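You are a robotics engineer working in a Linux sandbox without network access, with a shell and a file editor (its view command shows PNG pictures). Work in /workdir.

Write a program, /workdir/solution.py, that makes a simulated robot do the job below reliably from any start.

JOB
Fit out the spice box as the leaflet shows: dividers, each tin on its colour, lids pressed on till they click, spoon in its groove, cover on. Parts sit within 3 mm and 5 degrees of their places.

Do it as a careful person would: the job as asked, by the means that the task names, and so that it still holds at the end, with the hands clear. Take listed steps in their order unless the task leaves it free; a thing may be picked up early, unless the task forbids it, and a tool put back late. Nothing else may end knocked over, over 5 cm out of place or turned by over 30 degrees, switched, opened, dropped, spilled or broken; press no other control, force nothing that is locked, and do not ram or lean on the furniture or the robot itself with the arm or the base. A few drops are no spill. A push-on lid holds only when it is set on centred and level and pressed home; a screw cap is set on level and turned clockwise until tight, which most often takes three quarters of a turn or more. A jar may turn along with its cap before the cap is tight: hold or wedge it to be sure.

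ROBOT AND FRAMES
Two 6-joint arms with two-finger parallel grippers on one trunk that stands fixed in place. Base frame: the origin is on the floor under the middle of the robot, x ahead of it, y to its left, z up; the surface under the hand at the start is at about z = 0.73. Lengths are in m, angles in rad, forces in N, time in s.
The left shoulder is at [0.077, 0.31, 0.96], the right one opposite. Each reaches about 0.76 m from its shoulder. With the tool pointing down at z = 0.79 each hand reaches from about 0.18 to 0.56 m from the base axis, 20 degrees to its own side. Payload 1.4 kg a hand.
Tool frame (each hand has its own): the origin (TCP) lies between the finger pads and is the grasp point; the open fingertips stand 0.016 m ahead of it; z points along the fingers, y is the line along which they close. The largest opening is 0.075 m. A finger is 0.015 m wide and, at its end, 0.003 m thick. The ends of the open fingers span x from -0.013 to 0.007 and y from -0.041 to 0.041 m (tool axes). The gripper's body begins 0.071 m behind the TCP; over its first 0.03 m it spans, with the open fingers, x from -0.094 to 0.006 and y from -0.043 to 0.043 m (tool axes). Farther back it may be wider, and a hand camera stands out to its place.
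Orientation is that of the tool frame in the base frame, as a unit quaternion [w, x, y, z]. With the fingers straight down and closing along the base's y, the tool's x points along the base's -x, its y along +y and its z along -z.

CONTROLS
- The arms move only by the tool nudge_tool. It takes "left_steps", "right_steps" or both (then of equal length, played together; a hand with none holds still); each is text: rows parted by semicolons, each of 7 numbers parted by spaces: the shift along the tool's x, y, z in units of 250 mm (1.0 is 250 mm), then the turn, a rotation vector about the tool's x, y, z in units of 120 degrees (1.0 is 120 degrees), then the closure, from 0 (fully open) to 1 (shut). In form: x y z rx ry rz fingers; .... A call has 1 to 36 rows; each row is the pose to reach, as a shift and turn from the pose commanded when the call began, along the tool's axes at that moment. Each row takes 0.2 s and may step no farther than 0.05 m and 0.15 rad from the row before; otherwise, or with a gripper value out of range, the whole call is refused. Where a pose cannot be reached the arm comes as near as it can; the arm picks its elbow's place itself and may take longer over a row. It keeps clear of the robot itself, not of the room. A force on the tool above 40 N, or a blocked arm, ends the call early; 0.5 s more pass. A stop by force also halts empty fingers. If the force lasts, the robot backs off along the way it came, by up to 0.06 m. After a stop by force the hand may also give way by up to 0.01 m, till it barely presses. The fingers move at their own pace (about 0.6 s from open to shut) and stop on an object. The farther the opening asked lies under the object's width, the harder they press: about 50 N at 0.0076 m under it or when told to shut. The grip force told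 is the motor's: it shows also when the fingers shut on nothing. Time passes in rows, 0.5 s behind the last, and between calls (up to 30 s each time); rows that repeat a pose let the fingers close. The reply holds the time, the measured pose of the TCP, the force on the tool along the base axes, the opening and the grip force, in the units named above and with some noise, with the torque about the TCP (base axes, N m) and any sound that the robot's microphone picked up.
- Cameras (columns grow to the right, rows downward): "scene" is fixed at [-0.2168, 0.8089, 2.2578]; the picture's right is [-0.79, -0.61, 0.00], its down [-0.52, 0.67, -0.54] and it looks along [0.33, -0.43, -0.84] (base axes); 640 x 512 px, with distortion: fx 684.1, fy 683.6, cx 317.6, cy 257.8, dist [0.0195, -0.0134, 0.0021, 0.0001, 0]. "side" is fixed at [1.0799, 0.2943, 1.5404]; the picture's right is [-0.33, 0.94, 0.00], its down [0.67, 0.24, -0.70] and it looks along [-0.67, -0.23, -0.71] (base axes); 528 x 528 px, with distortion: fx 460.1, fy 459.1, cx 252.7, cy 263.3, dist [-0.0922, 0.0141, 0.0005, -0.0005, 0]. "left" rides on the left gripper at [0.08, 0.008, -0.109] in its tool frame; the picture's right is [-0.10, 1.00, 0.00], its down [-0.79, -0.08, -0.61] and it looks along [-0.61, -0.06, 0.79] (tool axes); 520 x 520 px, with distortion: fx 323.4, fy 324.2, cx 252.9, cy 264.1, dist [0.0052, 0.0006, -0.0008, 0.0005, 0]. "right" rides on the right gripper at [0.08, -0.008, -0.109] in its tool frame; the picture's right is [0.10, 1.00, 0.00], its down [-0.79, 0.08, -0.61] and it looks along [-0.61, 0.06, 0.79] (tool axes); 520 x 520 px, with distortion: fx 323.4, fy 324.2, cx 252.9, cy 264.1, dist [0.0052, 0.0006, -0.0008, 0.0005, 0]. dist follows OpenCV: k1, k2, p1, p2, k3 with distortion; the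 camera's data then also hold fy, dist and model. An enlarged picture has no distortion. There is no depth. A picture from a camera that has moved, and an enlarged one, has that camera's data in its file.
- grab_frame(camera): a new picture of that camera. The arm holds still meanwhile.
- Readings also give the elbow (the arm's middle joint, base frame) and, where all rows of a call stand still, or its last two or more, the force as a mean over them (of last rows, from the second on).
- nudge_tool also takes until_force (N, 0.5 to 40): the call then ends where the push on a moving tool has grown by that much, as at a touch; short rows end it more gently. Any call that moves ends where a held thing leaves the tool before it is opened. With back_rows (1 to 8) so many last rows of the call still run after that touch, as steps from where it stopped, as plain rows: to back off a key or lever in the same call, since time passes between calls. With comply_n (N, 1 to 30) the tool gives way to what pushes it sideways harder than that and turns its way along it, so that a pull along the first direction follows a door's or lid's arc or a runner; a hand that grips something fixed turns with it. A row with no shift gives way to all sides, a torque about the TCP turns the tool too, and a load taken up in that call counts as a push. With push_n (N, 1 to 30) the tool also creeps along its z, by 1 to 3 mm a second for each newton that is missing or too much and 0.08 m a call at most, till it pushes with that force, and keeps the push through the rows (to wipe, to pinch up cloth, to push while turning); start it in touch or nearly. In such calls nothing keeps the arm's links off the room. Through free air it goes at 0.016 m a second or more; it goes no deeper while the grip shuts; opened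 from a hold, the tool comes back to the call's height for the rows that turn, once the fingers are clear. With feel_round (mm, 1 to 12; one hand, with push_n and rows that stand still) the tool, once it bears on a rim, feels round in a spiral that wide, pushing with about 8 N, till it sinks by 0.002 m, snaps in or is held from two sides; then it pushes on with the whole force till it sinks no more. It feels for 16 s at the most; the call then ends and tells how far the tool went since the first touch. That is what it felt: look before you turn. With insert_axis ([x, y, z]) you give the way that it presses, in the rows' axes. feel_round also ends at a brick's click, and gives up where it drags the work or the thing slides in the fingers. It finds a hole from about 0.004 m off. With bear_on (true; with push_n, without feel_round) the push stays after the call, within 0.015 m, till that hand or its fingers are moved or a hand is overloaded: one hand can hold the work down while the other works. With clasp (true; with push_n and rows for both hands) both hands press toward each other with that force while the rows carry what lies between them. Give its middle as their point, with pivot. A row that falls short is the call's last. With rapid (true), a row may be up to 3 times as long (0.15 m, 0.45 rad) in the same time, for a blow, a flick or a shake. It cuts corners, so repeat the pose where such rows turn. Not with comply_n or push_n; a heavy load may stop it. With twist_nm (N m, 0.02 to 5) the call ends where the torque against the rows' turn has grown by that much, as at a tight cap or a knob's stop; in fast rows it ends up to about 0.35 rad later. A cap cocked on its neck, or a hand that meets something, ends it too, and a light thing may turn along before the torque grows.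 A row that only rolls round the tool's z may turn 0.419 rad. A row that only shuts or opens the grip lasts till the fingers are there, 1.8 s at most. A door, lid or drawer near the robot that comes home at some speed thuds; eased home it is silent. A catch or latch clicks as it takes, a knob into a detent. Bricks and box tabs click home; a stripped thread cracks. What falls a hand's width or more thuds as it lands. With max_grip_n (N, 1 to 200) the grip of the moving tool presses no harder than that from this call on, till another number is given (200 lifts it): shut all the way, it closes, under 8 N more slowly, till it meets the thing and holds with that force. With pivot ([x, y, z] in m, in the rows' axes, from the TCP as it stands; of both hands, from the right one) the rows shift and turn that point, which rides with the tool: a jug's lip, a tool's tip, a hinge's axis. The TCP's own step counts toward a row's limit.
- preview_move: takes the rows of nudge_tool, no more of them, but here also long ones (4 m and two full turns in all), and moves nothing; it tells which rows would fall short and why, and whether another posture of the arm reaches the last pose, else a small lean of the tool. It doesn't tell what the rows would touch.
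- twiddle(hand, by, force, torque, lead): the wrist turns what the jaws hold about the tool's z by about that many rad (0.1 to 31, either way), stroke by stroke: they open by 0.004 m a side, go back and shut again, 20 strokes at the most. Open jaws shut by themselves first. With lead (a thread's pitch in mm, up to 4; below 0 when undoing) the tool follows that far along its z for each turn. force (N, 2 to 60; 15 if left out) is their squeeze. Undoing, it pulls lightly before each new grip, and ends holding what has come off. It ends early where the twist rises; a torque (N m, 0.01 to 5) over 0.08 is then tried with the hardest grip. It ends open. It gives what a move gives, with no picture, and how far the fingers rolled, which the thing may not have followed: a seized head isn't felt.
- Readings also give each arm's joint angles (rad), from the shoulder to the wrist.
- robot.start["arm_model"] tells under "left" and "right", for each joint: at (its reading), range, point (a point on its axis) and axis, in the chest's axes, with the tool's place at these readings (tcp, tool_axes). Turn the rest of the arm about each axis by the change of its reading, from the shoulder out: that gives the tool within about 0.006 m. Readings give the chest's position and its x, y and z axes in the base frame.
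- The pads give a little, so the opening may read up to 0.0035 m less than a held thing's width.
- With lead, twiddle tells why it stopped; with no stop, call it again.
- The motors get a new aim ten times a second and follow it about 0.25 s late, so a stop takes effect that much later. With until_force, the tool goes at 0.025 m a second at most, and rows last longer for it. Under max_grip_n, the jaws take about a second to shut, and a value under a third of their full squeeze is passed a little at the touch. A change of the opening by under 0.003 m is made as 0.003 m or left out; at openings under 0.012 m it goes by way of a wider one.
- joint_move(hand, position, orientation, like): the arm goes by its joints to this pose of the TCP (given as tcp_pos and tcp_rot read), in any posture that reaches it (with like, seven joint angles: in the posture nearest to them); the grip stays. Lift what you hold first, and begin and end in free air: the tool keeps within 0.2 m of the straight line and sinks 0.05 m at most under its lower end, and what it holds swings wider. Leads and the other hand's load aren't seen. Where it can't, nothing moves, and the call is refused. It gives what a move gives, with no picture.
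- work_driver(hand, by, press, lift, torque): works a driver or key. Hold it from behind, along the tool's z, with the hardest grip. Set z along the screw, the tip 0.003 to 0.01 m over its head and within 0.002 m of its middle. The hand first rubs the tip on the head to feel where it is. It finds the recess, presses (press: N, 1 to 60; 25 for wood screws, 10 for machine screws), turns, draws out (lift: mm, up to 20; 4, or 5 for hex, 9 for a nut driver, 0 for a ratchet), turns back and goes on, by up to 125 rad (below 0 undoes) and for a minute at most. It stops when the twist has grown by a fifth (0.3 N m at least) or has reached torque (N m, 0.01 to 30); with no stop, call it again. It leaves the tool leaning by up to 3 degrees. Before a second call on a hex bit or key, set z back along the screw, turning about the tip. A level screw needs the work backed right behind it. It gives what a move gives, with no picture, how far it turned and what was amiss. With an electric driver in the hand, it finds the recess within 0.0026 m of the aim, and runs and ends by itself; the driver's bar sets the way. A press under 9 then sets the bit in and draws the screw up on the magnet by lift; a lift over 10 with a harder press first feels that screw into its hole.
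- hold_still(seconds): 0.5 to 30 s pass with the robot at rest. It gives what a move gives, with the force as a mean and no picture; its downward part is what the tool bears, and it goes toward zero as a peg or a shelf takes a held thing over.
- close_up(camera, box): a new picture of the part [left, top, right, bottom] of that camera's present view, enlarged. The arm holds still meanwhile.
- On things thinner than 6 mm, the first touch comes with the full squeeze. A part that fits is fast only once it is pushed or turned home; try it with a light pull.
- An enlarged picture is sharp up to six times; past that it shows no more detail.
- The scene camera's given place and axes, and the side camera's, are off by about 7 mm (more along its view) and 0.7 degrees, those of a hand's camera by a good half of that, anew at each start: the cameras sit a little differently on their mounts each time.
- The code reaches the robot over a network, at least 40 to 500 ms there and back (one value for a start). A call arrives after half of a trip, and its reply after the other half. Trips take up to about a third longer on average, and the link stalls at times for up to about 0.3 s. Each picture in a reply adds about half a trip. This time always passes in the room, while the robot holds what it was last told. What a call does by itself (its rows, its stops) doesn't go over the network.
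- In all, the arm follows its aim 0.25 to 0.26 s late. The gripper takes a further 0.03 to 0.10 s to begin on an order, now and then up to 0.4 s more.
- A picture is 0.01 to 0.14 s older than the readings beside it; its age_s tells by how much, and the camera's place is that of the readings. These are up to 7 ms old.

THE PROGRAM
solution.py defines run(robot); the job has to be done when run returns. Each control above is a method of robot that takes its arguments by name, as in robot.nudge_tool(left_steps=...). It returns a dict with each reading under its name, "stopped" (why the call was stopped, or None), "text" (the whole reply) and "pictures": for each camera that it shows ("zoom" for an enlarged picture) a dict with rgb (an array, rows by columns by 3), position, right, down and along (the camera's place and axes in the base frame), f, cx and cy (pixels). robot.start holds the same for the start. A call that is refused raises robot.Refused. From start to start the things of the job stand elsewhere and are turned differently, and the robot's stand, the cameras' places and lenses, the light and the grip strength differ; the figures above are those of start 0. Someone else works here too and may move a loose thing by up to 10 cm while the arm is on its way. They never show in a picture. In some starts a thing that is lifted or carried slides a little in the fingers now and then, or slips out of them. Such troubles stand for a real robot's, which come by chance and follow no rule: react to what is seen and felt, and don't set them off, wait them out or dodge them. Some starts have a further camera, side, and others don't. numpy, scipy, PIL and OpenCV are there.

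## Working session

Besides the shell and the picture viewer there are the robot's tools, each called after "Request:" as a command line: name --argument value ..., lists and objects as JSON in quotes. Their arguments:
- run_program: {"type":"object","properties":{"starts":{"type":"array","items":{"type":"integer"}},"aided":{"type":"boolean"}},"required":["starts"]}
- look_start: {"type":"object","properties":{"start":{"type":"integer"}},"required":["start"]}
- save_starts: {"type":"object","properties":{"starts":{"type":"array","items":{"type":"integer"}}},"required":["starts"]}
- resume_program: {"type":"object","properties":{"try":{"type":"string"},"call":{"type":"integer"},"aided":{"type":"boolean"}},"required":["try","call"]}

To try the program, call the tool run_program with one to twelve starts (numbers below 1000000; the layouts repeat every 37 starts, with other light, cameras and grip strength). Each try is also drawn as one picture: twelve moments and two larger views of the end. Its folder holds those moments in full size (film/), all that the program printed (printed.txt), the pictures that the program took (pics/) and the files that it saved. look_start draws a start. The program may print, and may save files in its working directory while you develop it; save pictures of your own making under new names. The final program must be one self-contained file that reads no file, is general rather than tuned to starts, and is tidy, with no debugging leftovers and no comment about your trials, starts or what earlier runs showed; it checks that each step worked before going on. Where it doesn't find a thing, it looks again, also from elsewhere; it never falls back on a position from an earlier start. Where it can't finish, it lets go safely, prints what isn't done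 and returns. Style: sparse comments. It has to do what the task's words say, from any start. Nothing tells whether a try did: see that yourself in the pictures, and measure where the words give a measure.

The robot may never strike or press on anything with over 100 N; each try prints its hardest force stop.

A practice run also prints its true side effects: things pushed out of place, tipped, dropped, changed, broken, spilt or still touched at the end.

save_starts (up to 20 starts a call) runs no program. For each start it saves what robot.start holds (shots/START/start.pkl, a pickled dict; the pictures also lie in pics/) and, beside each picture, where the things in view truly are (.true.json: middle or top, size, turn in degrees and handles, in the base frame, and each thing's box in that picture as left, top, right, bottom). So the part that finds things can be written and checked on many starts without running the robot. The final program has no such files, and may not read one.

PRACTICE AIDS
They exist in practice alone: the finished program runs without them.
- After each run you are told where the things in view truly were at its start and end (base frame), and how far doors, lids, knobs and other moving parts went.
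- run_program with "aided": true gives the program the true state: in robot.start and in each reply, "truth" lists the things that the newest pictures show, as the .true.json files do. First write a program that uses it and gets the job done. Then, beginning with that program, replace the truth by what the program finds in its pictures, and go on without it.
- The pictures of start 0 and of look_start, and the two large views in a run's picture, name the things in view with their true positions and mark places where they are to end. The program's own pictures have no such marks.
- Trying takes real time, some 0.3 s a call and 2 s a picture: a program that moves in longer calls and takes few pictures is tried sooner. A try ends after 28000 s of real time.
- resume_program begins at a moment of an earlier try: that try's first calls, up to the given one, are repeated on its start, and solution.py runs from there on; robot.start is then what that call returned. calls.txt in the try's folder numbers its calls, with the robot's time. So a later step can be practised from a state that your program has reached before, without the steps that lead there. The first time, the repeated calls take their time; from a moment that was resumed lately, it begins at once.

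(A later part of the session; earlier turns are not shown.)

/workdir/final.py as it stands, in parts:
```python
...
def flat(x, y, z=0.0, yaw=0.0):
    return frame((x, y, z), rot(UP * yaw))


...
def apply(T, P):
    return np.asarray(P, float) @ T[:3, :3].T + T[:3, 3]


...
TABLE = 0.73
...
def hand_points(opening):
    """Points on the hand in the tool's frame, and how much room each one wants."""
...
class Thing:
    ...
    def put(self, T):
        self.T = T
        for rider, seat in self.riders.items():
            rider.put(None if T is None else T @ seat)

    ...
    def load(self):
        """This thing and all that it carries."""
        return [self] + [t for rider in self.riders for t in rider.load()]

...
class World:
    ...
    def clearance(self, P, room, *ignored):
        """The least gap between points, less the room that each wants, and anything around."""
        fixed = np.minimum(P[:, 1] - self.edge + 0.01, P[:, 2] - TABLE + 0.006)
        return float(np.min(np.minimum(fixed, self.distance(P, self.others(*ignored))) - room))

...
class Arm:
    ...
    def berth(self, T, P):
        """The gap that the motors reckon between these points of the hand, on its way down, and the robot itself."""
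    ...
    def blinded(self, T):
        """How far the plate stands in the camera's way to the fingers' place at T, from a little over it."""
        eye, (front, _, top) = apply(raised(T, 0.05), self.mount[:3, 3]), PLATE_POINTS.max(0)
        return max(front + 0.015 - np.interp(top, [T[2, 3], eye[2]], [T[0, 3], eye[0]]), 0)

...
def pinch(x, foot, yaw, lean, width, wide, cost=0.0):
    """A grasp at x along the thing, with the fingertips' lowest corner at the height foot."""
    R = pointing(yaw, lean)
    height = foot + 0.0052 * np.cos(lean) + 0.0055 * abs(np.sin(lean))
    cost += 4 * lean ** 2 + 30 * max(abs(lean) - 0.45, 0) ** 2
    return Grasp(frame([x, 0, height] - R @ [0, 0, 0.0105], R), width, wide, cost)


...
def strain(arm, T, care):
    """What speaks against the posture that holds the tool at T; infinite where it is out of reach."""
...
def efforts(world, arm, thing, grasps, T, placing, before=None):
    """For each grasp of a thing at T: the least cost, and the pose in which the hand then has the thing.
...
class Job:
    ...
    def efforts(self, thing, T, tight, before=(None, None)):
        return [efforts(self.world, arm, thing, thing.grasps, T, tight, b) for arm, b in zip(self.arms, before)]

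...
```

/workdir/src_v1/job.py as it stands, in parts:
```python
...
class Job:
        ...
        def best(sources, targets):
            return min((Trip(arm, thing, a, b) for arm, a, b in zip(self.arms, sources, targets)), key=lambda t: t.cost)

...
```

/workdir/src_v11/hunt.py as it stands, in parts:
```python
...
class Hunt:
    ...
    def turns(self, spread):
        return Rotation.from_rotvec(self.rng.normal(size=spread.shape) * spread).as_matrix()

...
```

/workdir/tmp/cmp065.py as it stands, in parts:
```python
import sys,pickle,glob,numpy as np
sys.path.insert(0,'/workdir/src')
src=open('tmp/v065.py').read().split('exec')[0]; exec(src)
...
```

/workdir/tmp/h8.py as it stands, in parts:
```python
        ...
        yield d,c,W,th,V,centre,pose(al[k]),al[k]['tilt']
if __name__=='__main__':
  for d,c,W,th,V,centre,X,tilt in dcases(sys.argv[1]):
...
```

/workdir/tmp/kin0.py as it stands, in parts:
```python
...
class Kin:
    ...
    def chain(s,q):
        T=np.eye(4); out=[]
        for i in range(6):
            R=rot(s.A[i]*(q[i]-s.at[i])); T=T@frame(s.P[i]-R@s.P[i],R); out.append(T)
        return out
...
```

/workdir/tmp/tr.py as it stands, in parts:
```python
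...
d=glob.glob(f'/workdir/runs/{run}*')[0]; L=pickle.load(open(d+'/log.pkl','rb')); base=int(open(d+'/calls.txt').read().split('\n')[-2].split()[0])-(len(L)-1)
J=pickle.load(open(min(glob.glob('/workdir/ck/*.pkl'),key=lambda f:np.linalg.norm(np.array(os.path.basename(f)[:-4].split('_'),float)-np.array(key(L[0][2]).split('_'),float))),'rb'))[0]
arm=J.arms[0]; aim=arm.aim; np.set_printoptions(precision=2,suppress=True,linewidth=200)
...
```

View /workdir/tmp/a.png

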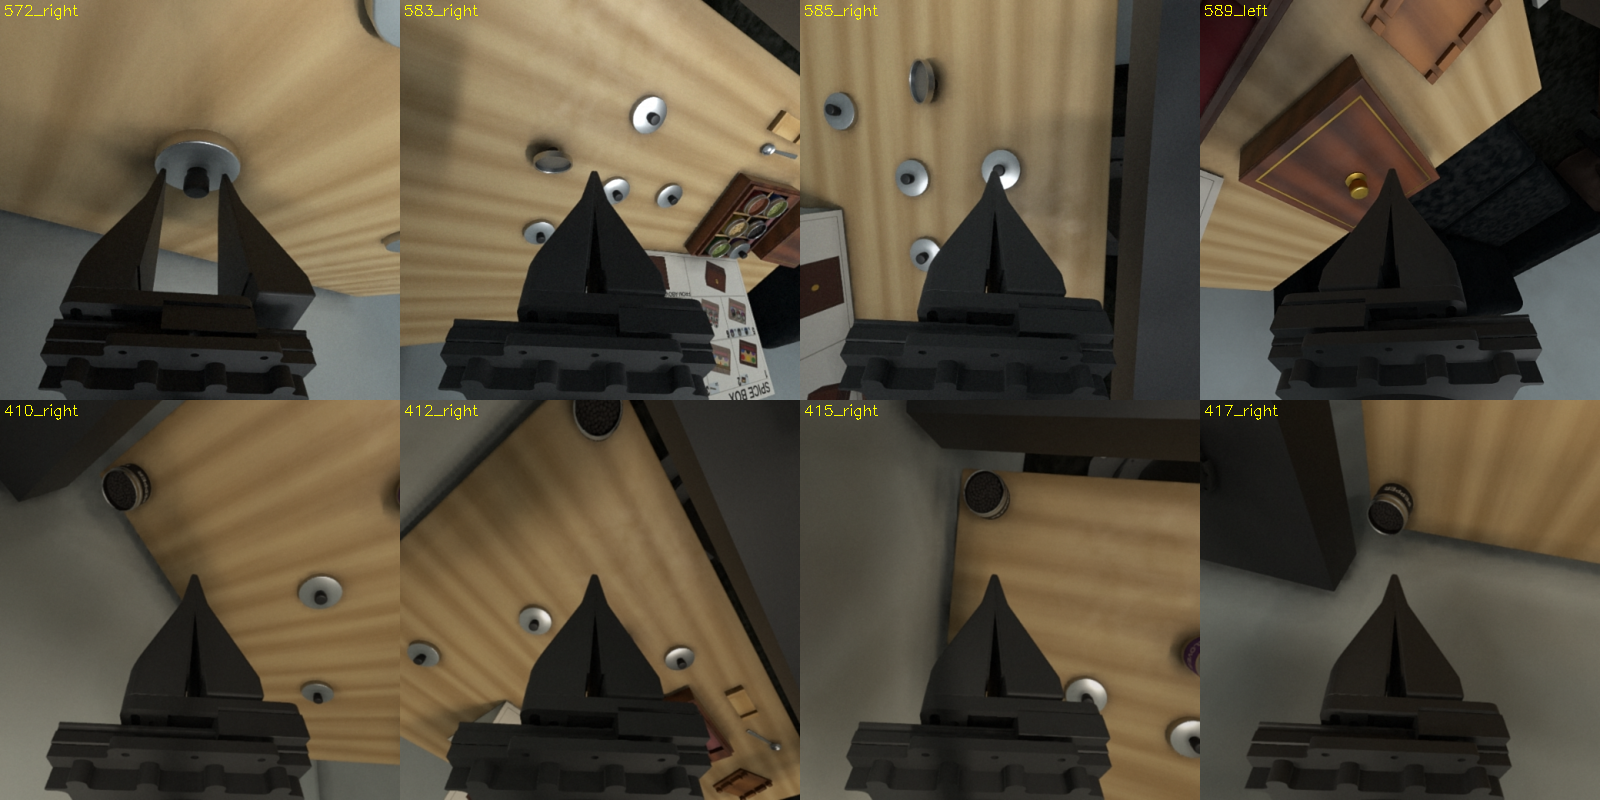

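```bash
cd /workdir && cat > tmp/c187.py <<'E'
import sys; sys.path.insert(0,'/workdir'); sys.path.insert(0,'/workdir/src')
import pickle,glob,os
from job import *
def ck(name,n):
    for f in sorted(glob.glob('/workdir/ck/*.pkl'),key=os.path.getmtime)[::-1][:260]:
        J,k,nm=pickle.load(open(f,'rb'))
        if (nm,k)==(name,n): return J,f
if __name__=='__main__':
    J,f=ck('t6',362); print(f); W=J.world; print('edge',W.edge); tin=W.tins[4]; tin.put(flat(.194,-.391,TABLE)); arm=J.arms[1]
    print(arm.chain.base,arm.chain.range)
    for lean in np.radians(np.arange(-50,30,10)):
        g=pinch(0,.0305,0,lean,.047,.066); P,room=hand_points(g.wide); row=[]
        for yaw in turns(24):
            T=tin.T@flat(0,0,0,yaw)@g.T; s=strain(arm,T,.4)
            gap,b=W.clearance(apply(T,P),room,tin),arm.berth(T,P)
            if np.isfinite(s): row.append('%d:%.1f/%.0f/%.0f/%.0f'%(np.degrees(yaw),s,gap*1e3,b*1e3,arm.blinded(T)*1e3))
        print('%.0f'%np.degrees(lean),*row)
E
./py tmp/c187.py; cat src/hunt.py
```

```text
/workdir/ck/6.5480_0.3208_0.3547_0.9942_0.3595_0.0937_0.8301.pkl
edge -0.4279999999999995
[ 0.1 -0.3] [[-2.6  3. ]
 [-1.5  2.1]
 [ 0.   3.1]
 [-1.5  1.5]
 [ 0.   3.1]
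 [-2.1  2.1]]
-50 0:0.0/-17/24/0 14:0.0/-1/18/0 29:0.0/12/12/0 45:0.0/16/8/0 59:0.0/17/5/0 75:0.0/17/-5/0 90:0.0/17/-20/0 105:0.1/17/-55/0 180:0.3/-17/-98/12 195:0.0/-64/-94/12 210:0.0/-113/-75/11 224:0.0/-152/-62/8 239:0.0/-177/-50/4 255:0.0/-189/-40/0 270:0.0/-185/-26/0 285:0.0/-189/-13/0 300:0.0/-177/-8/0 315:0.0/-152/-1/0 330:0.0/-113/7/0 344:0.0/-64/18/0
-40 0:0.0/-17/25/0 14:0.0/-3/18/0 29:0.0/8/12/0 45:0.0/12/8/0 59:0.0/17/5/0 75:0.0/24/-7/0 90:0.1/31/-20/0 105:0.7/24/-49/0 195:0.1/-60/-87/0 210:0.0/-106/-75/0 224:0.0/-141/-60/0 239:0.0/-165/-48/0 255:0.0/-175/-38/0 270:0.0/-170/-29/0 285:0.0/-175/-16/0 300:0.0/-165/-7/0 315:0.0/-141/-0/0 330:0.0/-106/8/0 344:0.0/-60/19/0
-30 0:0.0/-17/26/0 14:0.0/-6/19/0 29:0.0/-5/13/0 45:0.0/-6/8/0 59:0.0/-5/2/0 75:0.1/-1/-9/0 90:0.2/6/-20/0 195:0.4/-55/-68/0 210:0.1/-95/-68/0 224:0.0/-127/-59/0 239:0.0/-147/-47/0 255:0.0/-155/-38/0 270:0.0/-150/-28/0 285:0.0/-155/-18/0 300:0.0/-147/-5/0 315:0.0/-127/1/0 330:0.0/-95/9/0 344:0.0/-55/19/0
-20 0:0.0/-17/26/3 14:0.0/-9/19/2 29:0.0/-17/13/0 45:0.0/-24/8/0 59:0.1/-27/-3/0 75:0.1/-25/-12/0 90:0.4/-19/-20/0 195:0.7/-48/-55/0 210:0.1/-82/-59/0 224:0.1/-108/-55/0 239:0.0/-124/-45/0 255:0.0/-130/-36/0 270:0.0/-123/-27/0 285:0.0/-130/-20/0 300:0.0/-124/-8/0 315:0.0/-108/2/1 330:0.0/-82/10/3 344:0.0/-48/20/3
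-10 0:0.0/-17/22/16 14:0.0/-13/19/15 29:0.0/-29/11/11 45:0.0/-40/-0/6 59:0.1/-47/-9/0 75:0.1/-47/-15/0 90:0.4/-42/-21/0 195:0.6/-40/-46/0 210:0.2/-67/-51/0 224:0.1/-86/-51/0 239:0.1/-97/-40/0 255:0.0/-99/-33/0 270:0.0/-92/-26/0 285:0.0/-99/-22/0 300:0.0/-97/-13/6 315:0.0/-86/-2/11 330:0.0/-67/11/15 344:0.0/-40/20/16
0 0:0.0/-17/14/31 14:0.0/-18/13/29 29:0.0/-39/1/24 45:0.1/-55/-9/16 59:0.1/-65/-15/7 75:0.1/-67/-19/0 90:0.4/-63/-21/0 195:0.5/-35/-36/0 210:0.2/-49/-42/0 224:0.1/-61/-41/0 239:0.1/-67/-40/0 255:0.0/-65/-32/0 270:0.0/-57/-25/0 285:0.0/-65/-24/4 300:0.0/-67/-18/14 315:0.0/-61/-9/22 330:0.0/-49/3/28 344:0.0/-35/5/31
10 0:0.0/-17/-3/48 14:0.0/-25/-1/45 29:0.1/-52/-11/38 45:0.1/-74/-18/27 59:0.1/-87/-23/15 75:0.2/-93/-23/0 210:0.2/-40/-32/0 224:0.1/-47/-32/0 239:0.1/-51/-30/0 255:0.1/-47/-29/0 270:0.0/-39/-25/0 285:0.0/-47/-26/8 300:0.0/-51/-23/22 315:0.0/-47/-18/34 330:0.0/-40/-18/42 344:0.0/-30/-12/47
20 0:0.3/-17/-23/68 14:0.2/-31/-21/64 29:0.1/-63/-21/55 45:0.1/-89/-28/41 59:0.2/-107/-29/24 224:0.2/-35/-24/0 239:0.1/-35/-24/0 255:0.1/-30/-21/0 270:0.1/-21/-24/0 285:0.2/-30/-28/14 300:0.4/-35/-28/33 315:0.5/-35/-27/48 330:0.5/-32/-26/60 344:0.4/-26/-25/66
from find import *  #dev


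def level(material, points, z, weight, normal=UP):
    return material, np.insert(points, 2, z, 1), np.tile(normal, (len(points), 1)), weight


def band(material, r, heights, weight):
    a = np.linspace(0, 2 * np.pi, 10, endpoint=False)
    out = np.tile(np.column_stack([np.cos(a), np.sin(a), 0 * a]), (len(heights), 1))
    return material, r * out + np.outer(np.repeat(heights, len(a)), UP), out, weight


class Skin:
    """A thing's look from any side, as groups of points with their material, normals and weight.

    Its heart is a point that shows one of its first two materials from most sides; it may lie tipped by up to `tumble`.
    """

    def __init__(self, heart, tumble, *groups):
        self.heart, self.tumble, self.groups = np.array(heart), tumble, groups
        self.materials = {group[0] for group in groups if not group[0].startswith("not ")}


def tin_skin(colour):
    filling = FILLINGS[colour]
    return Skin((0, 0, 0.021), 2.0, band(colour, 0.0237, (0.011, 0.019, 0.028), 0.4),
                level("shaded " + filling, disc(0.016, 0.008), 0.037, 0.2), level("mirror", disc(0.016, 0.008), 0, 0.15, -UP),
                band("not " + colour, 0.023, (0.002, 0.038), 0.15), band("not " + colour, 0.034, (0.019,), 0.1),
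                level("not shaded " + filling, disc(0.024, 0.008, 0.022), 0.041, 0.1))


def divider_skin(half):
    top, along = 0.0258, patch(0.004 - half, half - 0.004, 0, 0, half / 7)

    def sides(material, xs, zs, weight):
        P = np.array(list(itertools.product(xs, (0.0024, -0.0024), zs)))
        return material, P, np.sign(P * [0, 1, 0]), weight
    return Skin((0, 0, top), 1.7, *(level("edge", along + [0, y], top, 0.17) for y in (0.0024, -0.0024)),
                level("wood", along, top, 0.15), sides("wood", along[:, 0], (0.008, 0.018), 0.15),
                sides("edge", along[:, 0], (0,), 0.1), sides("not edge", along[:, 0], (0.007, 0.019), 0.06),
                *(sides("edge", (x,), (0.005, 0.013, 0.021), 0.05) for x in (half, -half)),
                *(level("edge", np.array([[x, 0]]), top, 0.05) for x in (half, -half)))


LID_SKIN = Skin((0, 0, 0.008), 1.2, level("steel", disc(0.021, 0.007, 0.013), 0.008, 0.45),
                level("knob", disc(0.003, 0.003), 0.023, 0.15), band("knob", 0.006, (0.018,), 0.15),
                level("not steel", disc(0.034, 0.0085, 0.03), 0.004, 0.25))
SPOON_SKIN = Skin((0.038, 0, 0.005), 0.8, level("steel", patch(-0.05, 0.02, 0, 0, 0.007), 0.003, 0.35),
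                  level("steel", disc(0.007, 0.007) + [0.038, 0], 0.005, 0.3),
                  level("not steel", bars(0.032, (-0.01, 0.01), 0.016) - [0.018, 0], 0.003, 0.25),
                  level("not steel", np.array([[-0.06, 0], [0.06, 0], [0.038, 0.016], [0.038, -0.016]]), 0.004, 0.1))
COVER_SKIN = Skin((0, 0, 0.068), 0.5, level("brass", disc(0.006, 0.006), 0.072, 0.35), band("brass", 0.009, (0.066,), 0.25),
                  level("brown", disc(0.03, 0.008, 0.02), 0.05, 0.4))


def edginess(view):
    logs = np.log(cv2.GaussianBlur(view.img, (0, 0), 0.7) + 10)
    slope = np.linalg.norm(np.gradient(logs, axis=(0, 1)), axis=(0, 3))
    ridge = np.maximum(slope - 0.6 * cv2.blur(slope, (7, 7)), 0)
    return cv2.GaussianBlur(ridge ** 2 / (ridge ** 2 + 0.025 ** 2), (0, 0), 0.7)


class Hunt:
    """The search for a thing that may lie anyhow, by the colours that its skin would show in the views.

    What lies in the hull of one of the sets of points `known` tells nothing.
    """

    def __init__(self, skin, views, known):
        self.skin, self.rng, self.maps = skin, np.random.default_rng(0), []
        for view in views:
            maps = {m: edginess(view) if m == "edge" else likeness(view, m, slice(None)).reshape(view.h, view.w)
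                    for m in skin.materials}
            maps.update({"not " + m: 1 - like for m, like in maps.items()})
            maps["any"] = cv2.blur(np.maximum(*(maps[group[0]] * group[3] for group in skin.groups[:2])), (7, 7))
            view = copy.copy(view)
            view.blocked = view.blocked.copy()
            for P in known:
                view.block(P, 0.004)
            self.maps.append((view, maps))

    def look(self, material, P, N=None):
        """For each row of points: how like the material they are where they show, and how much of them shows."""
        like = seen = 0
        for view, maps in self.maps:
            uv = view.project(P)
            u, v = (np.clip(uv[..., k] + 0.5, 0, view.w - 1).astype(int) for k in (0, 1))
            shows = view.clear(uv) * (1 if N is None else np.clip(np.sum(N * unit(view.T[:3, 3] - P), -1) - 0.2, 0, 1))
            like, seen = like + np.mean(shows * maps[material][v, u], -1), seen + np.mean(shows, -1)
        return (like + 0.012) / (seen + 0.03), seen

    def scores(self, hearts, R):
        total, possible = 0.0, True
        for material, P, N, weight in self.skin.groups:
            P = hearts[:, None] + (P - self.skin.heart) @ R.transpose(0, 2, 1)
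            total = total + weight * np.log(self.look(material, P, N @ R.transpose(0, 2, 1))[0] + 0.03)
            if material in self.skin.materials:
                possible &= P[..., 2].min(1) > TABLE - 0.008
        return np.exp(total - 0.06 * np.linalg.norm(R[:, :2, 2], axis=1)) * possible

    def turns(self, spread):
        return Rotation.from_rotvec(self.rng.normal(size=spread.shape) * spread).as_matrix()

    def seek(self, places, count=6):
        """The likeliest poses with the heart near one of these places, each with its score."""
        like, seen = self.look("any", places[:, None])
        places = places[np.argsort(-like * np.minimum(seen, 2))[:300]]
        found = []
        for tipped in self.skin.tumble * np.array([0.05, 0.2, 0.4, 0.8]):
            hearts = np.repeat(places, 40, 0) + self.rng.uniform(-0.003, 0.003, (40 * len(places), 3))
            R = self.turns(np.tile([0.7 * tipped, 0.7 * tipped, 0], (len(hearts), 1)))
            R = R @ self.turns(np.tile([0, 0, 9.0], (len(hearts), 1)))
            best = np.argsort(-self.scores(hearts, R) * (R[:, 2, 2] > np.cos(self.skin.tumble)))[:15]
            found.append((hearts[best], R[best]))
        return self.refine(*(np.concatenate(c) for c in zip(*found)), 0.2, count)

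    def refine(self, hearts, R, turn, count):
        """The best distinct poses that random steps lead to from these."""
        for size in 0.8 ** np.arange(9):
            spread = np.tile(np.outer(np.linspace(0, size, 50), np.ones(3)), (len(R), 1))
            tried = np.repeat(hearts, 50, 0) + self.rng.normal(size=spread.shape) * 0.005 * spread
            turned = np.repeat(R, 50, 0) @ self.turns(turn * spread)
            scores = self.scores(tried, turned).reshape(-1, 50)
            best = scores.argmax(1) + 50 * np.arange(len(R))
            hearts, R, scores = tried[best], turned[best], scores.max(1)
        chosen = []
        for k in np.argsort(-scores):
            if all(np.linalg.norm(hearts[k] - hearts[j]) > 0.012 or R[k, :, 2] @ R[j, :, 2] < 0.95 for j in chosen):
                chosen.append(k)
        return [(scores[k], frame(hearts[k] - R[k] @ self.skin.heart, R[k])) for k in chosen[:count]]


class PlankHunt(Hunt):
    """The search for a divider, which has the table's colour and shows by its long edges."""

    def scores(self, hearts, R):
        total = 0.0
        for material, P, N, weight in self.skin.groups:
            P = hearts[:, None] + (P - self.skin.heart) @ R.transpose(0, 2, 1)
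            like, seen = self.look(material, P, N @ R.transpose(0, 2, 1))
            total = total + weight * seen * (like - (0.45 if material == "edge" else 0.8))
            total = total - 10 * np.maximum(TABLE - 0.003 - P[..., 2].min(1), 0)
        return 0.3 + 2 * total - 0.1 * np.abs(R[:, 2, 1])

    def along_edges(self, half, centre, count=8):
        """The likeliest poses near this point that have a top edge on a straight edge in one of the views."""
        found = [(np.zeros((0, 3)), np.zeros((0, 3, 3)))]
        for view, _ in self.maps:
            lines = cv2.createLineSegmentDetector(scale=1, quant=1).detect(cv2.cvtColor(view.rgb, cv2.COLOR_RGB2GRAY))[0]
            lines = np.reshape([] if lines is None else lines, (-1, 2, 2))
            for z in TABLE + np.arange(0.005, 0.07, 0.003):
                a, b = view.on_plane(lines[view.clear(lines.mean(1))], z).transpose(1, 0, 2)
                middle, length = (a + b) / 2, np.linalg.norm(b - a, axis=1, keepdims=True)
                ok = (length[:, 0] > 0.025) & (np.linalg.norm((middle - centre)[:, :2], axis=1) < 0.17)
                for side, roll, slide in itertools.product((1, -1), (0, 0.7, np.pi / 2), (-1, -0.5, 0, 0.5, 1)):
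                    x = side * (b - a)[ok] / length[ok]
                    R = np.stack([x, np.cross(UP, x), 0 * x + UP], 2) @ rot([roll, 0, 0])
                    found.append((middle[ok] + x * slide * (half - length[ok] / 2) - 0.0024 * R[:, :, 1], R))
        hearts, R = (np.concatenate(c) for c in zip(*found))
        best = np.argsort(-self.scores(hearts, R))[:120]
        return self.refine(hearts[best], R[best], np.array([0.15, 0.04, 0.02]), count) if len(best) else []
```

```bash
cd /workdir && cat > tmp/map187.py <<'E'
import sys; sys.path.insert(0,'/workdir/tmp')
from c187 import *
J=pickle.load(open('/workdir/ck/6.5480_0.3208_0.3547_0.9942_0.3595_0.0937_0.8301.pkl','rb'))[0]
W=J.world; W.things=[W.box,W.leaflet]; W.box.riders={}; W.mishaps=[]
for thing,foot,w,wide in((W.tins[4],.0305,.047,.066),(W.lids[0],.0112,.0143,.032)):
    G=[pinch(0,foot,0,l,w,wide) for l in np.radians(np.arange(-55,56,5))]
    print(thing.kind)
    xs=np.r_[.17:.25:.01,.26,.3,.4,.5,.6,.65,.7,.75,.8]
    print('      ',*['%4.0f'%(x*1e3) for x in xs])
    for y in np.r_[-.405,-.395,-.38,-.36,-.33,-.3,-.27,-.2,-.1,0,.1,.2,.26,.3,.35,.45]:
        row=[]
        for x in xs:
            if y>-.05 and x>.27: continue
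            T=flat(x,y,TABLE); best=(np.inf,0)
            for arm in ([J.arms[1]] if y<0 else [J.arms[0]]):
                for g,(c,S) in zip(G,efforts(W,arm,thing,G,T,False)): best=min(best,(c+g.cost,np.degrees(g.lean)*np.sign(g.T[0,2])))
            row.append('%4.0f'%best[1] if np.isfinite(best[0]) else '   X')
        print('%6.0f'%(y*1e3),*row)
E
time ./py tmp/map187.py
```

```text
tin
        170  180  190  200  210  220  230  240  260  300  400  500  600  650  700  750  800
  -405    X    X  -40  -40  -40  -40  -35  -35  -35  -35  -35  -35  -40   50    X    X    X
  -395    X  -40  -35  -35  -35  -35  -30  -30  -30  -30  -30  -30  -35   45   50    X    X
  -380  -25  -25  -25  -20  -20  -20  -20  -20  -20  -20  -20  -25  -30   40   45   55    X
  -360  -20  -20  -20  -15  -10   -5   -5   -5   -5    0    0    0   20   30   40   50    X
  -330  -25  -25  -20  -10   -5   -5   -5   -5   -5    0    0    0   20   30   40   50    X
  -300  -25  -25  -20  -15  -10   -5   -5   -5   -5    0    0    0   20   30   40   50    X
  -270  -25  -25  -20  -15  -10   -5   -5   -5    0    0    0    0   20   30   40   50    X
  -200  -10  -15  -15  -10  -10   -5    0    0    0    0    0    5   20   30   40   55    X
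  -100  -10  -15  -15  -15  -10  -10    0    0    0    0    0    0    X    X    X    X    X
     0  -10  -15  -10  -10   -5   -5    0    0    0
   100  -10  -15  -15  -10   -5   -5    0    0   -5
   200  -15  -15  -15  -10   -5   -5    0    0   -5
   260  -20  -20  -15  -10   -5   -5    0    0    0
   300  -20  -20  -20  -15   -5   -5    0    0    0
   350  -20  -20  -15  -10   -5   -5    0    0    0
   450  -20  -15  -15  -10   -5   -5    0    0    0
lid
        170  180  190  200  210  220  230  240  260  300  400  500  600  650  700  750  800
  -405  -40  -40  -40  -40  -40  -35  -35  -35  -35  -35  -35  -35  -40   50    X    X    X
  -395  -40  -35  -35  -35  -35  -35  -30  -30  -30  -30  -30  -30  -35   45   50    X    X
  -380  -15  -25  -25  -25  -25  -20  -20  -20  -10    0    0    0   20   30   40   50    X
  -360  -20  -25  -25  -20  -20  -20  -15  -15  -10    0    0    0   20   30   40   50    X
  -330  -25  -25  -25  -25  -20  -10    5    5   -5    0    0    0   20   30   40   50    X
  -300  -25  -25  -25  -25  -15  -10    0    0    0    0    0    0   20   30   40   50    X
  -270  -25  -25  -25  -25  -15  -10    0    0    0    0    0    0   20   30   40   50    X
  -200  -25  -25  -25  -25  -15  -10    0    0    0    0    0    5   20   30   40   50    X
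  -100  -25  -25  -25  -25  -15  -10    0    0    0    0    0    0    X    X    X    X    X
     0  -25  -25  -20  -20  -15    0    0    0    0
   100  -25  -20  -20  -20  -15    0    0    0   -5
   200  -20  -20  -20  -20  -15    0    0    0   -5
   260  -20  -25  -20  -20  -15    0    0    0    0
   300  -20  -25  -20  -20  -15    0    0    0    0
   350  -20  -20  -20  -15  -10    0    0    0    0
   450  -20  -20  -20  -15   -5    0    0    0    0
real	2m10.734s
user	2m10.813s
sys	0m0.056s
```

```bash
cd /workdir && ls -t tmp/*.py | head -50 | tr '\n' ' '; echo; cat tmp/x_div2.py; cat tmp/h8.py; cat src/tones.py; grep -l 'lid.*\n' /dev/null; for d in runs/0[3-6]*; do [ -f $d/notes.txt ] && awk -v d=$d '/^(lid|[a-z]+ tin|spoon|cover|long|short)/{k=$1} /lost its hold/{ if(k=="lid") print d, $0}' $d/notes.txt; done
```

```text
tmp/map187.py tmp/c187.py tmp/pipe171.py tmp/v068.py tmp/final_v4.py tmp/cmp065.py tmp/x_div2.py tmp/e74.py tmp/e73.py tmp/e72.py tmp/h9.py tmp/h8.py tmp/e71.py tmp/e70.py tmp/x_div.py tmp/v065.py tmp/sl2.py tmp/sl.py tmp/v062.py tmp/final_v3.py tmp/e66.py tmp/e65.py tmp/h7.py tmp/e64.py tmp/e63.py tmp/h4.py tmp/e62.py tmp/h6.py tmp/h5.py tmp/x_cov.py tmp/e61.py tmp/e60.py tmp/near.py tmp/o8.py tmp/o7.py tmp/v055.py tmp/final_v2.py tmp/e7.py tmp/o6.py tmp/e6.py tmp/w1.py tmp/e5.py tmp/w37b.py tmp/e4.py tmp/sd2.py tmp/sd.py tmp/e3.py tmp/o2.py tmp/off.py tmp/e2.py 
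import sys; sys.path.insert(0,'/workdir')
from devkit import *
from job import *
def dropping(J,rng,ks=(2,3,4,4,5,5,6,9)):
    """the next travel with a load lets it fall"""
    plain=Job.travel
    def travel(self,arm,T):
        trip=self.trip
        if not arm.holding: return plain(self,arm,T)
        Job.travel=plain
        def follow(path):
            del arm.follow
            k=min(rng.choice(ks),len(path)-3)
            rows=[arm.order(X) for X in path[:k+1]]; rows+=[rows[-1]]*4
            op=1-(trip.grasp.width+.005)/OPEN
            text='; '.join(' '.join(f'{v:.5f}' for v in [*untwist(inv(arm.aim)@X)/ROW,op if k-2<=i<k+2 else 1]) for i,X in enumerate(rows[:36]))
            try: self.link.call('nudge_tool',**{arm.name+'_steps':text})
            except Trouble: return arm.follow(path)
            arm.aim=rows[:36][-1]; note('DROP',trip.thing.name,k,'c',self.link.robot.count()); arm.grip(0)
        arm.follow=follow
        return plain(self,arm,T)
    Job.travel=travel
@harness
def run(R):
    J=begin(R); W=J.world; rng=np.random.default_rng(int(R.start["left_tcp_pos"][0]*1e4)+7)
    for d in W.dividers:
        dropping(J,rng,(2,3,4,4,5,5,6,8,11,30)); d.tries=0
        while not d.done and d.tries<7:
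            d.tries+=1
            try: J.step(d)
            except Trouble as t: note('TROUBLE',t,'c',R.count()); J.recover(t)
        print(d.name,d.done,d.tries)
        if not d.done: break
        checkpoint(J,'d')
    J.leave()
from tmp.h3 import *
import time
def dcases(pat):
    for d,c,W,th,V,centre,tr in cases(pat,'divider'):
        k=W.dividers.index(th)
        P=Player('/workdir/runs/'+d); isd=lambda t:'divider' in t['name'] and 'rack' not in t['name']
        al=[l[2]['truth'] for l in P.L[:c-P.base+1] if len([t for t in l[2].get('truth',[]) if isd(t)])==3][-1]
        al=[t for t in al if isd(t)]
        a0=[t for t in P.L[0][2]['truth'] if isd(t)][1]
        # the program's frame: where it believes the rack to be
        F=W.rack.T@inv(flat(*a0['centre'][:2],TABLE,np.radians(a0['yaw'])))
        if abs(yaw_of(F))>1.5: F=W.rack.T@flat(0,0,0,np.pi)@inv(flat(*a0['centre'][:2],TABLE,np.radians(a0['yaw'])))
        pose=lambda t:F@frame(t['centre'])@flat(0,0,0,np.radians(t['yaw']))@frame(R=rot([np.radians(t['tilt']),0,0]))@flat(0,0,-.013)
        for j,(o,t) in enumerate(zip(W.dividers,al)):
            if j<k and o.T is None: o.T=pose(t)
            if j>k: W.rack.riders[o]=inv(W.rack.T)@o.T
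        yield d,c,W,th,V,centre,pose(al[k]),al[k]['tilt']
if __name__=='__main__':
  for d,c,W,th,V,centre,X,tilt in dcases(sys.argv[1]):
    def s(T):
        R=flat(0,0,0,yaw_of(X))[:3,:3]
        return '%s t%.0f y%.0f'%(np.rint(R.T@(apply(T,[0,0,.013])-apply(X,[0,0,.013]))*1e3).astype(int),np.degrees(np.arccos(T[2,2])),np.degrees(wrap(yaw_of(T)-yaw_of(X),np.pi)))
    t0=time.time(); W.tried=[]; W.tried0=''; sure=W.hunt(th,V,centre); b=sorted(W.tried,key=lambda x:-x[1])
    print(d[9:],c,'tilt',tilt,W.tried0,'%.0fs'%(time.time()-t0),'| sure %.2f'%sure,*['%.2f(%.2f) g%.0f %s;'%(x[1],x[0],x[2]*1e3,s(x[3])) for x in b[:3]],flush=True)
from core import *  #dev

# Log colour of each material: red less green, blue less green, green less the table's; then their spreads.
MATERIALS = {
    "table": (0.16, -0.29, 0.0, 0.06, 0.09, 0.6),
    "wood": (0.17, -0.3, -0.2, 0.07, 0.1, 0.8),
    "red": (0.9, -0.1, -0.9, 0.28, 0.15, 0.6),
    "yellow": (0.19, -1.15, -0.1, 0.12, 0.35, 0.7),
    "green": (-0.55, -0.53, -0.3, 0.3, 0.2, 0.6),
    "blue": (-0.33, 0.45, -0.55, 0.25, 0.25, 0.6),
    "purple": (0.35, 0.52, -0.75, 0.18, 0.28, 0.6),
    "black": (0.02, -0.01, -1.0, 0.09, 0.12, 0.5),
    "felt": (0.9, 0.2, -1.1, 0.3, 0.15, 0.6),
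    "brown": (0.36, -0.17, -0.75, 0.15, 0.1, 0.45),
    "steel": (-0.02, 0.0, 0.05, 0.08, 0.1, 0.5),
    "paper": (0.01, -0.03, 0.1, 0.07, 0.1, 0.5),
    "knob": (0.0, 0.0, -0.85, 0.1, 0.12, 0.3),
    "brass": (0.18, -0.75, 0.0, 0.15, 0.25, 0.7),
    "mirror": (0.16, -0.29, -0.5, 0.05, 0.08, 0.25),
    "cinnamon": (0.45, -0.26, -0.68, 0.08, 0.08, 0.35),
    "ginger": (0.18, -0.38, -0.08, 0.05, 0.06, 0.35),
    "seeds": (-0.05, -0.5, -0.18, 0.09, 0.09, 0.45),
    "pepper": (0.05, -0.02, -1.12, 0.06, 0.07, 0.35),
    "cloves": (0.21, -0.07, -1.05, 0.06, 0.07, 0.35),
}
FILLINGS = {"red": "cinnamon", "yellow": "ginger", "green": "seeds", "blue": "seeds", "black": "pepper",
            "purple": "cloves"}
MATERIALS.update({"shaded " + m: np.add(MATERIALS[m], (0, 0.03, -0.4, 0.02, 0.03, 0.25)) for m in FILLINGS.values()})


def tones(view):
    """Log colours with the camera's cast and exposure taken out, judged by the table's wood."""
    logs = np.log(cv2.GaussianBlur(view.img, (0, 0), 0.8) + 10)
    out = np.dstack([logs[..., 0] - logs[..., 1], logs[..., 2] - logs[..., 1], logs[..., 1]])
    some = out[::4, ::4][(view.blocked[::4, ::4] == 0) & (view.img[::4, ::4].max(2) < 250)]
    some, wood = some[some[:, 2] > np.log(70)], np.array([0.16, -0.29, np.log(140)])
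    found = wood
    for radius in (0.2, 0.12, 0.1):
        near = some[np.linalg.norm(some[:, :2] - found[:2], axis=1) < radius]
        found = np.median(near, 0) if len(near) > 150 else found
    return (out - found + [*wood[:2], 0]).astype(np.float32)


def likeness(view, material, pixels):
    """How like a material these pixels are; the table is bare where it shows no edges."""
    if view.tones is None:
        colours = tones(view)
        light = cv2.GaussianBlur(colours[..., 2], (0, 0), 1.2)
        edges = cv2.dilate(np.abs(light - cv2.GaussianBlur(light, (0, 0), 3)), np.ones((5, 5), np.uint8))
        view.tones = np.dstack([colours, edges]).reshape(-1, 4).astype(np.float16)
    seen = view.tones[pixels].astype(np.float32)
    m = np.array(MATERIALS["table" if material == "bare" else material], np.float32)
    like = 1 / (1 + (np.sum(((seen[:, :3] - m[:3]) / m[3:]) ** 2, 1) / 2) ** 3)
    return like / (1 + (seen[:, 3] / 0.05) ** 4) if material == "bare" else like
runs/046_start0 TROUBLE the left hand has lost its hold c 536
runs/046_start0 TROUBLE the left hand has lost its hold c 659
runs/046_start1 TROUBLE the right hand has lost its hold c 353
runs/046_start1 TROUBLE the right hand has lost its hold c 363
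runs/046_start1 TROUBLE the right hand has lost its hold c 563
runs/046_start1 TROUBLE the left hand has lost its hold c 612
runs/046_start12 TROUBLE the right hand has lost its hold c 420
runs/046_start12 TROUBLE the left hand has lost its hold c 432
runs/046_start12 TROUBLE the left hand has lost its hold c 532
runs/046_start3 TROUBLE the right hand has lost its hold c 368
runs/046_start3 TROUBLE the right hand has lost its hold c 442
runs/046_start3 TROUBLE the right hand has lost its hold c 628
runs/046_start3 TROUBLE the right hand has lost its hold c 703
runs/046_start3 TROUBLE the left hand has lost its hold c 842
runs/046_start6 TROUBLE the right hand has lost its hold c 445
runs/046_start6 TROUBLE the left hand has lost its hold c 490
runs/046_start6 TROUBLE the left hand has lost its hold c 591
runs/046_start6 TROUBLE the right hand has lost its hold c 810
runs/046_start6 TROUBLE the left hand has lost its hold c 936
runs/069_start179 TROUBLE the right hand has lost its hold c 528grep: warning: stray \ before n
```

```bash
cd /workdir && cat src/fit.py
```

```text
from core import *  #dev

ANY, SKIP = np.zeros(3), np.full(3, np.nan)
LIGHTER = unit([1, 1, 1])
WARMER = unit([0.55, 0.2, -0.75])


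class Shape:
    """A thing's edges and solids in its own frame.

    An edge has a face on its left and one on its right, and an expected change of log colour:
    `rim` from the thing to what lies behind it, `crease` from the left face to the right one.
    """

    def __init__(self):
        self.rows = np.zeros((0, 7, 3))
        self.walls, self.blocks, self.drums = [], [], []
        self.trust = 1.0

    def add(self, *columns):
        self.rows = np.concatenate([self.rows, np.stack(np.broadcast_arrays(*columns, self.trust), 1)])

    def line(self, a, b, left=UP, right=UP, rim=SKIP, crease=SKIP, step=0.004):
        a, b = np.asarray(a, float), np.asarray(b, float)
        n = max(2, round(np.linalg.norm(b - a) / step))
        self.add(a + np.outer((np.arange(n) + 0.5) / n, b - a), unit(b - a), left, right, rim, crease)

    def outline(self, corners, z, rim=SKIP, crease=SKIP, face="top", step=0.004):
        """A level polygon, anticlockwise: a solid's top or foot, a hole's mouth, or paint."""
        for a, b in zip(corners, np.roll(corners, -1, 0)):
            a, b = np.r_[a, z], np.r_[b, z]
            self.line(a, b, *self.faces(face, unit(np.cross(b - a, UP))), rim, crease, step)

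    def corners(self, corners, z0, z1, rim):
        """The upright edges of a prism, where they stand against what lies behind it."""
        sides = unit(np.cross(np.insert(np.roll(corners, -1, 0) - corners, 2, 0, 1), UP))
        for at, before, after in zip(corners, np.roll(sides, 1, 0), sides):
            self.line(np.r_[at, z0], np.r_[at, z1], before, after, rim, step=0.002)

    def ring(self, r, z, rim=SKIP, crease=SKIP, face="top", at=(0, 0), n=48):
        a = np.linspace(0, 2 * np.pi, n, endpoint=False)
        out = np.column_stack([np.cos(a), np.sin(a), 0 * a])
        self.add(np.r_[at, z] + r * out, np.cross(UP, out), *self.faces(face, out), rim, crease)

    @staticmethod
    def faces(face, out):
        slope = 0.8 * out + 0.6 * UP
        return {"top": (UP, out), "foot": (out, -UP), "mouth": (-out, UP), "paint": (UP, UP), "band": (out, out),
                "above slope": (UP, slope), "below slope": (slope, out)}[face]

    def block(self, low, high):
        self.blocks.append((low, high))

    def edges(self, eye):
        """Points, tangents, expected contrasts and weights of the edges that face the eye."""
        P, D, left, right, rim, crease, trust = self.rows.transpose(1, 0, 2)
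        look = unit(eye - P)
        a, b = np.sum(left * look, 1, keepdims=True), np.sum(right * look, 1, keepdims=True)
        want = np.where((a > 0) & (b > 0), crease, np.where(a > 0, rim, -rim))
        ok = (np.maximum(a, b)[:, 0] > 0.12) & ~np.isnan(want[:, 0])
        parts = [(P[ok], D[ok], want[ok], trust[ok, 0])]
        for r, z0, z1, rim in self.walls:
            far = np.hypot(*eye[:2])
            for side in (1, -1) if far > 1.5 * r else ():
                a = np.arctan2(eye[1], eye[0]) + side * np.arccos(r / far)
                P = np.array([[r * np.cos(a), r * np.sin(a), z] for z in np.arange(z0, z1, 0.0015)])
                parts.append((P, np.tile(side * UP, (len(P), 1)), np.tile(rim, (len(P), 1)), np.ones(len(P))))
        return [np.concatenate(c) for c in zip(*parts)]

    def hides(self, eye, P, grow=0.0):
        """Which of the points P lie behind one of the solids."""
        d = P - eye
        d = np.where(np.abs(d) < 1e-9, 1e-9, d)
        end = 1 - 0.0003 / np.linalg.norm(d, axis=1)
        hidden = np.zeros(len(P), bool)
        for low, high in self.blocks:
            t0, t1 = (np.subtract(low, grow) - eye) / d, (np.add(high, grow) - eye) / d
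            hidden |= np.maximum(np.minimum(t0, t1).max(1), 0) < np.minimum(np.maximum(t0, t1).min(1), end)
        for r, z0, z1 in self.drums:
            a, b = np.sum(d[:, :2] ** 2, 1), d[:, :2] @ eye[:2]
            root = np.sqrt(np.maximum(b * b - a * (eye[:2] @ eye[:2] - (r + grow) ** 2), 0))
            t0, t1 = (z0 - grow - eye[2]) / d[:, 2], (z1 + grow - eye[2]) / d[:, 2]
            enter = np.maximum((-b - root) / a, np.minimum(t0, t1))
            hidden |= np.maximum(enter, 0) < np.minimum(np.minimum((-b + root) / a, np.maximum(t0, t1)), end)
        return hidden

    def distance(self, P):
        """How far each of the points P lies outside the solids."""
        gaps = [np.maximum(low - P, P - high) for low, high in self.blocks]
        gaps += [np.column_stack([np.hypot(P[:, 0], P[:, 1]) - r, np.maximum(z0 - P[:, 2], P[:, 2] - z1)])
                 for r, z0, z1 in self.drums]
        return np.min([np.linalg.norm(np.maximum(g, 0), axis=1) + np.minimum(g.max(1), 0) for g in gaps], 0)


class Group:
    """Shapes that keep their poses to each other."""

    def __init__(self, parts):
        self.parts = parts

    def edges(self, eye):
        found = []
        for shape, T in self.parts:
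            P, D, want, trust = shape.edges(apply(inv(T), eye))
            found.append((apply(T, P), D @ T[:3, :3].T, want, trust))
        return [np.concatenate(c) for c in zip(*found)]

    def hides(self, eye, P, grow=0.0):
        return np.any([shape.hides(apply(inv(T), eye), apply(inv(T), P), grow) for shape, T in self.parts], 0)


class Trace:
    """A shape's visible edges in one view, with the picture's contrast across each of them."""

    def __init__(self, view, shape, T, others, reach):
        self.view = view
        eye = apply(inv(T), view.T[:3, 3])
        P, D, want, trust = shape.edges(eye)
        W = apply(T, P)
        ok = (apply(inv(view.T), W)[:, 2] > 0.02) & view.clear(view.project(W)) & ~shape.hides(eye, P, -0.0001)
        for other, pose in others:
            ok[ok] = ~other.hides(apply(inv(pose), view.T[:3, 3]), apply(inv(pose), W[ok]), 0.001)
        along = view.project(apply(T, P + 1e-4 * D)) - view.project(W)
        scale = view.f[0] / np.linalg.norm(P - eye, axis=1)
        ok &= np.linalg.norm(along, axis=1) > 2e-5 * scale
        self.P, self.trust, self.scale, want, along = P[ok], trust[ok], scale[ok], want[ok], unit(along[ok])
        self.uv, self.normal = view.project(W[ok]), np.column_stack([-along[:, 1], along[:, 0]])
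        if not ok.any():
            return
        self.span = int(np.clip(reach * np.median(self.scale), 3, 70))
        self.steps = np.arange(-self.span, self.span + 1.0)
        at = self.uv[:, None] + self.normal[:, None] * np.arange(-self.span - 2, self.span + 3)[:, None]
        strip = sum(view.sample(at + k * along[:, None]) for k in (-1.5, -0.5, 0.5, 1.5)) / 4
        self.slope = strip[:, 2:] - strip[:, :-2]
        logs = np.log(strip + 12)
        change = logs[:, 3:-1] - logs[:, 1:-3]
        score = np.where(want.any(1)[:, None], np.einsum("nsc,nc->ns", change, want), np.linalg.norm(change, axis=2))
        self.score = np.maximum(score, 0) * view.clear(at[:, 2:-2])

    def jacobian(self, T):
        """How each edge moves across itself, in pixels, with a twist of the thing."""
        C = inv(self.view.T) @ T
        X, n = apply(C, self.P), self.normal * self.view.f
        g = np.column_stack([n, -np.sum(n * X[:, :2], 1) / X[:, 2]]) / X[:, 2:] @ C[:3, :3]
        return np.hstack([g, np.cross(self.P, g)])

    def match(self, faint):
        s, i = self.score, np.arange(len(self.P))
        peak = (s >= np.roll(s, 1, 1)) & (s >= np.roll(s, -1, 1)) & (s > faint)
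        best = np.argmax(peak * s ** 0.5 * np.exp(-1.5 * (self.steps / self.span) ** 2), 1)
        self.found = peak[i, best] & (np.abs(self.steps[best]) < self.span)
        line = np.einsum("nsc,nc->ns", self.slope, unit(self.slope[i, best + 1]))
        a, b, c = line[i, best], line[i, best + 1], line[i, best + 2]
        fine = np.clip(0.5 * (c - a) / np.maximum(2 * b - a - c, 1e-3), -0.8, 0.8)
        self.seen = self.uv + self.normal * (self.steps[best] + fine)[:, None]
        self.weight = self.found * self.trust * np.minimum(s[i, best] / (3 * faint), 1)

    def miss(self, T):
        return np.sum((self.seen - self.view.project(apply(T, self.P))) * self.normal, 1)


class Fit:
    """The pose T that lays a shape's edges on those in the views, near a guess.

    The guess's spread `sigma` and the range to `search` are twists of the frame `about`, given in the shape's.
    """

    def __init__(self, views, shape, guess, sigma, others=(), search=None, reach=(0.003, 0.0015, 0.001), faint=0.05,
                 about=np.eye(4)):
        R = about[:3, :3]
        self.basis = np.block([[R, np.cross(about[:3, 3], R.T).T], [0 * R, R]])
        self.T, self.support, self.count, self.sought, self.info = guess, 0.0, 0, 0, np.zeros((6, 6))
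        self.look = lambda r: [t for t in (Trace(v, shape, self.T, others, r) for v in views) if len(t.P)]
        if search is not None:
            self.search(np.asarray(search, float))
        prior = np.linalg.inv(self.basis * np.square(sigma) @ self.basis.T)
        for r in reach:
            self.traces = self.look(r)
            if not self.traces:
                self.support = self.count = 0
                return
            for t in self.traces:
                t.match(faint)
            weight = np.concatenate([t.weight for t in self.traces])
            span = np.concatenate([np.full(len(t.P), t.span) for t in self.traces])
            J = np.vstack([t.jacobian(self.T) for t in self.traces])
            for soft in (0.4, 0.3, 0.2, 0.15, 0.15):
                miss = np.concatenate([t.miss(self.T) for t in self.traces])
                w = weight / (1 + (miss / (soft * span)) ** 2) ** 2
                self.info = (J.T * w) @ J
                pull = (J.T * w) @ miss - prior @ untwist(inv(guess) @ self.T)
                self.T = self.T @ twist(np.linalg.solve(self.info + prior, pull))
        self.good = (weight > 0) & (np.abs(miss) < np.maximum(0.3 * span, 0.9))
        self.support, self.count, self.sought = self.good.mean(), int(self.good.sum()), len(self.good)
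        self.spread = np.sqrt(np.diag(np.linalg.inv(self.info + prior)))

    def search(self, half):
        """Move to the best pose on a grid of this half width in each of the six freedoms."""
        traces = self.look(0.001)
        if not traces:
            return
        lever = np.r_[1, 1, 1, np.full(3, max(np.linalg.norm(t.P, axis=1).max() for t in traces))]
        used = np.count_nonzero(half)
        cell = max((np.prod(2 * (half * lever)[half > 0]) / 6000) ** (1 / used), 0.0005)
        axes = [np.linspace(-h, h, 1 + 2 * int(np.ceil(h * k / cell))) for h, k in zip(half, lever)]
        grid = np.stack(np.meshgrid(*axes), -1).reshape(-1, 6).astype(np.float32)
        total = np.zeros(len(grid))
        for t in self.look(np.linalg.norm(half * lever) + 0.001):
            score = (t.score / (t.score + 0.2)).astype(np.float32)
            wide = int(cell * np.median(t.scale) / 2)
            score = cv2.dilate(score, np.ones((1, 2 * wide + 1), np.uint8))
            score = np.pad(score, ((0, 0), (1, 1)))
            J = (t.jacobian(self.T) @ self.basis).astype(np.float32)
            for i in range(len(J)):
                total += score[i, np.clip(grid @ J[i] + t.span + 1.5, 0, 2 * t.span + 2).astype(int)]
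        best = np.argmax(total * (1 - 0.03 * np.sum((grid / np.maximum(half, 1e-9)) ** 2, 1)))
        self.T = self.T @ twist(self.basis @ grid[best])
```

```bash
cd /workdir && cat tmp/h3.py; cat > tmp/e80.py <<'E'
import sys; sys.path.insert(0,'/workdir')
from tmp.ed import *
E
cat tmp/ed.py; cat tmp/x_cov.py | tail -22; ls runs | grep '^04[5-9]'
```

```text
"""h3.py RUNGLOB [kind] [step]: run the hunt again on the recorded views"""
from tmp.h1 import *
from tmp.ev import recs
def hunts(d):
    f=open(d+'/hunt.pkl','rb'); out=[]
    while True:
        try: out.append(pickle.load(f))
        except EOFError: return out
def cases(pat,kind=None,step=1):
    for d in sorted(glob.glob(f'/workdir/runs/{pat}')):
        if not os.path.exists(d+'/hunt.pkl'): continue
        P=Player(d); J=Job(P); W=J.world
        for c,k,centre,last,vs,Ts in hunts(d)[::step]:
            th=W.things[k]
            if kind and th.kind!=kind: continue
            idx=[i for i in sorted(P.pic) if i+P.base<=c and P.L[i][0]=='grab_frame'][-len(vs):]; V=[]
            for i,(T,tool,op,bl) in zip(idx,vs):
                v=View(loadpic(P.pic[i])); v.T,v.tool,v.blocked=T,tool,bl.astype(np.uint8); V.append(v)
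            for t,T in zip(W.things,Ts): t.T=T; t.riders={}
            th.T=None; th.last=last if last is not None and last[2,3]>TABLE+.06 else None
            name=NAMES[th.colour] if th.kind=='tin' else dict(lid='tin lid',spoon='spoon',cover='cover',divider='divider')[th.kind]
            tr=[t for l in P.L[:idx[-1]+1] for t in l[2].get('truth',[]) if name in t['name']][-1:] if th.kind!='lid' else [t for i in idx for t in P.L[i][2].get('truth',[]) if name in t['name']]
            yield os.path.basename(d),c,W,th,V,centre,tr
if __name__=='__main__':
    for d,c,W,th,V,centre,tr in cases(sys.argv[1],*sys.argv[2:3],*map(int,sys.argv[3:4])):
        W.tried=[]; sure=W.hunt(th,V,centre); s=sorted((t[1] for t in W.tried),reverse=True)
        if not sure: print(d,c,th.name,'none %.2f'%s[0],'dist %.2f'%min([np.linalg.norm(np.subtract(t['centre'],centre)[:2]) for t in tr] or [9])); continue
        p=apply(th.T,[0,0,dict(tin=.021,lid=.0117,spoon=.003,cover=.038,divider=.013)[th.kind]]); t=min(tr,key=lambda t:np.linalg.norm(p-t['centre']))
        rival=max([x[1] for x in W.tried if x[3][:3,2]@th.T[:3,2]<.8 or np.linalg.norm(x[3][:3,3]-th.T[:3,3])>.02] or [0])
        print(d,c,th.name,'%.2f (%.2f)'%(sure,rival),(p-t['centre'])*1e3,'tilt %.0f/%d'%(np.degrees(np.arccos(th.T[2,2])),t['tilt']),'axis %.0f'%np.degrees(np.arctan2(th.T[1,2],th.T[0,2])),'yaw',t['yaw'],flush=True)
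def sub(f,a,b,n=1):
    f='/workdir/src/'+f; s=open(f).read(); assert a in s,(f,a); open(f,'w').write(s.replace(a,b,n))
def between(f,a,b,new):
    f='/workdir/src/'+f; s=open(f).read(); i=s.index(a); j=s.index(b,i) if b else len(s); open(f,'w').write(s[:i]+new+s[j:])
import sys; sys.path.insert(0,'/workdir')
from devkit import *
from job import *
def inject(J):
    plain=Job.hover; had=[]
    def hover(self,trip,height):
        if trip.thing is not self.world.cover or had: return plain(self,trip,height)
        had.append(1); arm=trip.arm
        rng=np.random.default_rng(int(self.link.last['t']*10))
        a=rng.uniform(0,6.28); r=rng.uniform(.02,.06)
        self.travel(arm,arm.nearest(flat(r*np.cos(a),r*np.sin(a))@trip.goal(.06)))
        note('DROP',r,a); h=arm.holding; arm.holding=0; arm.grip(.04); arm.holding=h; arm.grip(0)
        return plain(self,trip,height)
    Job.hover=hover
@harness
def run(R):
    J=begin(R); inject(J)
    try: J.work()
    except Trouble as t: print('STOPPED',t)
    J.leave()
    print('left:',[t.name for t in J.world.todo()])
045_start0
045_start1
045_start10
045_start12
045_start14
045_start15
045_start3
045_start6
045_start7
046_start0
046_start1
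046_start11
046_start12
046_start13
046_start14
046_start23
046_start3
046_start6
047_start42
047_start44
047_start46
047_start47
047_start50
047_start52
047_start54
047_start60
047_start76
048_start59
048_start61
048_start63
048_start66
048_start67
048_start68
048_start70
048_start72
048_start73
049_start101
049_start103
049_start105
049_start106
049_start78
049_start82
049_start85
049_start86
049_start87
049_start92
049_start97
049_start99
```

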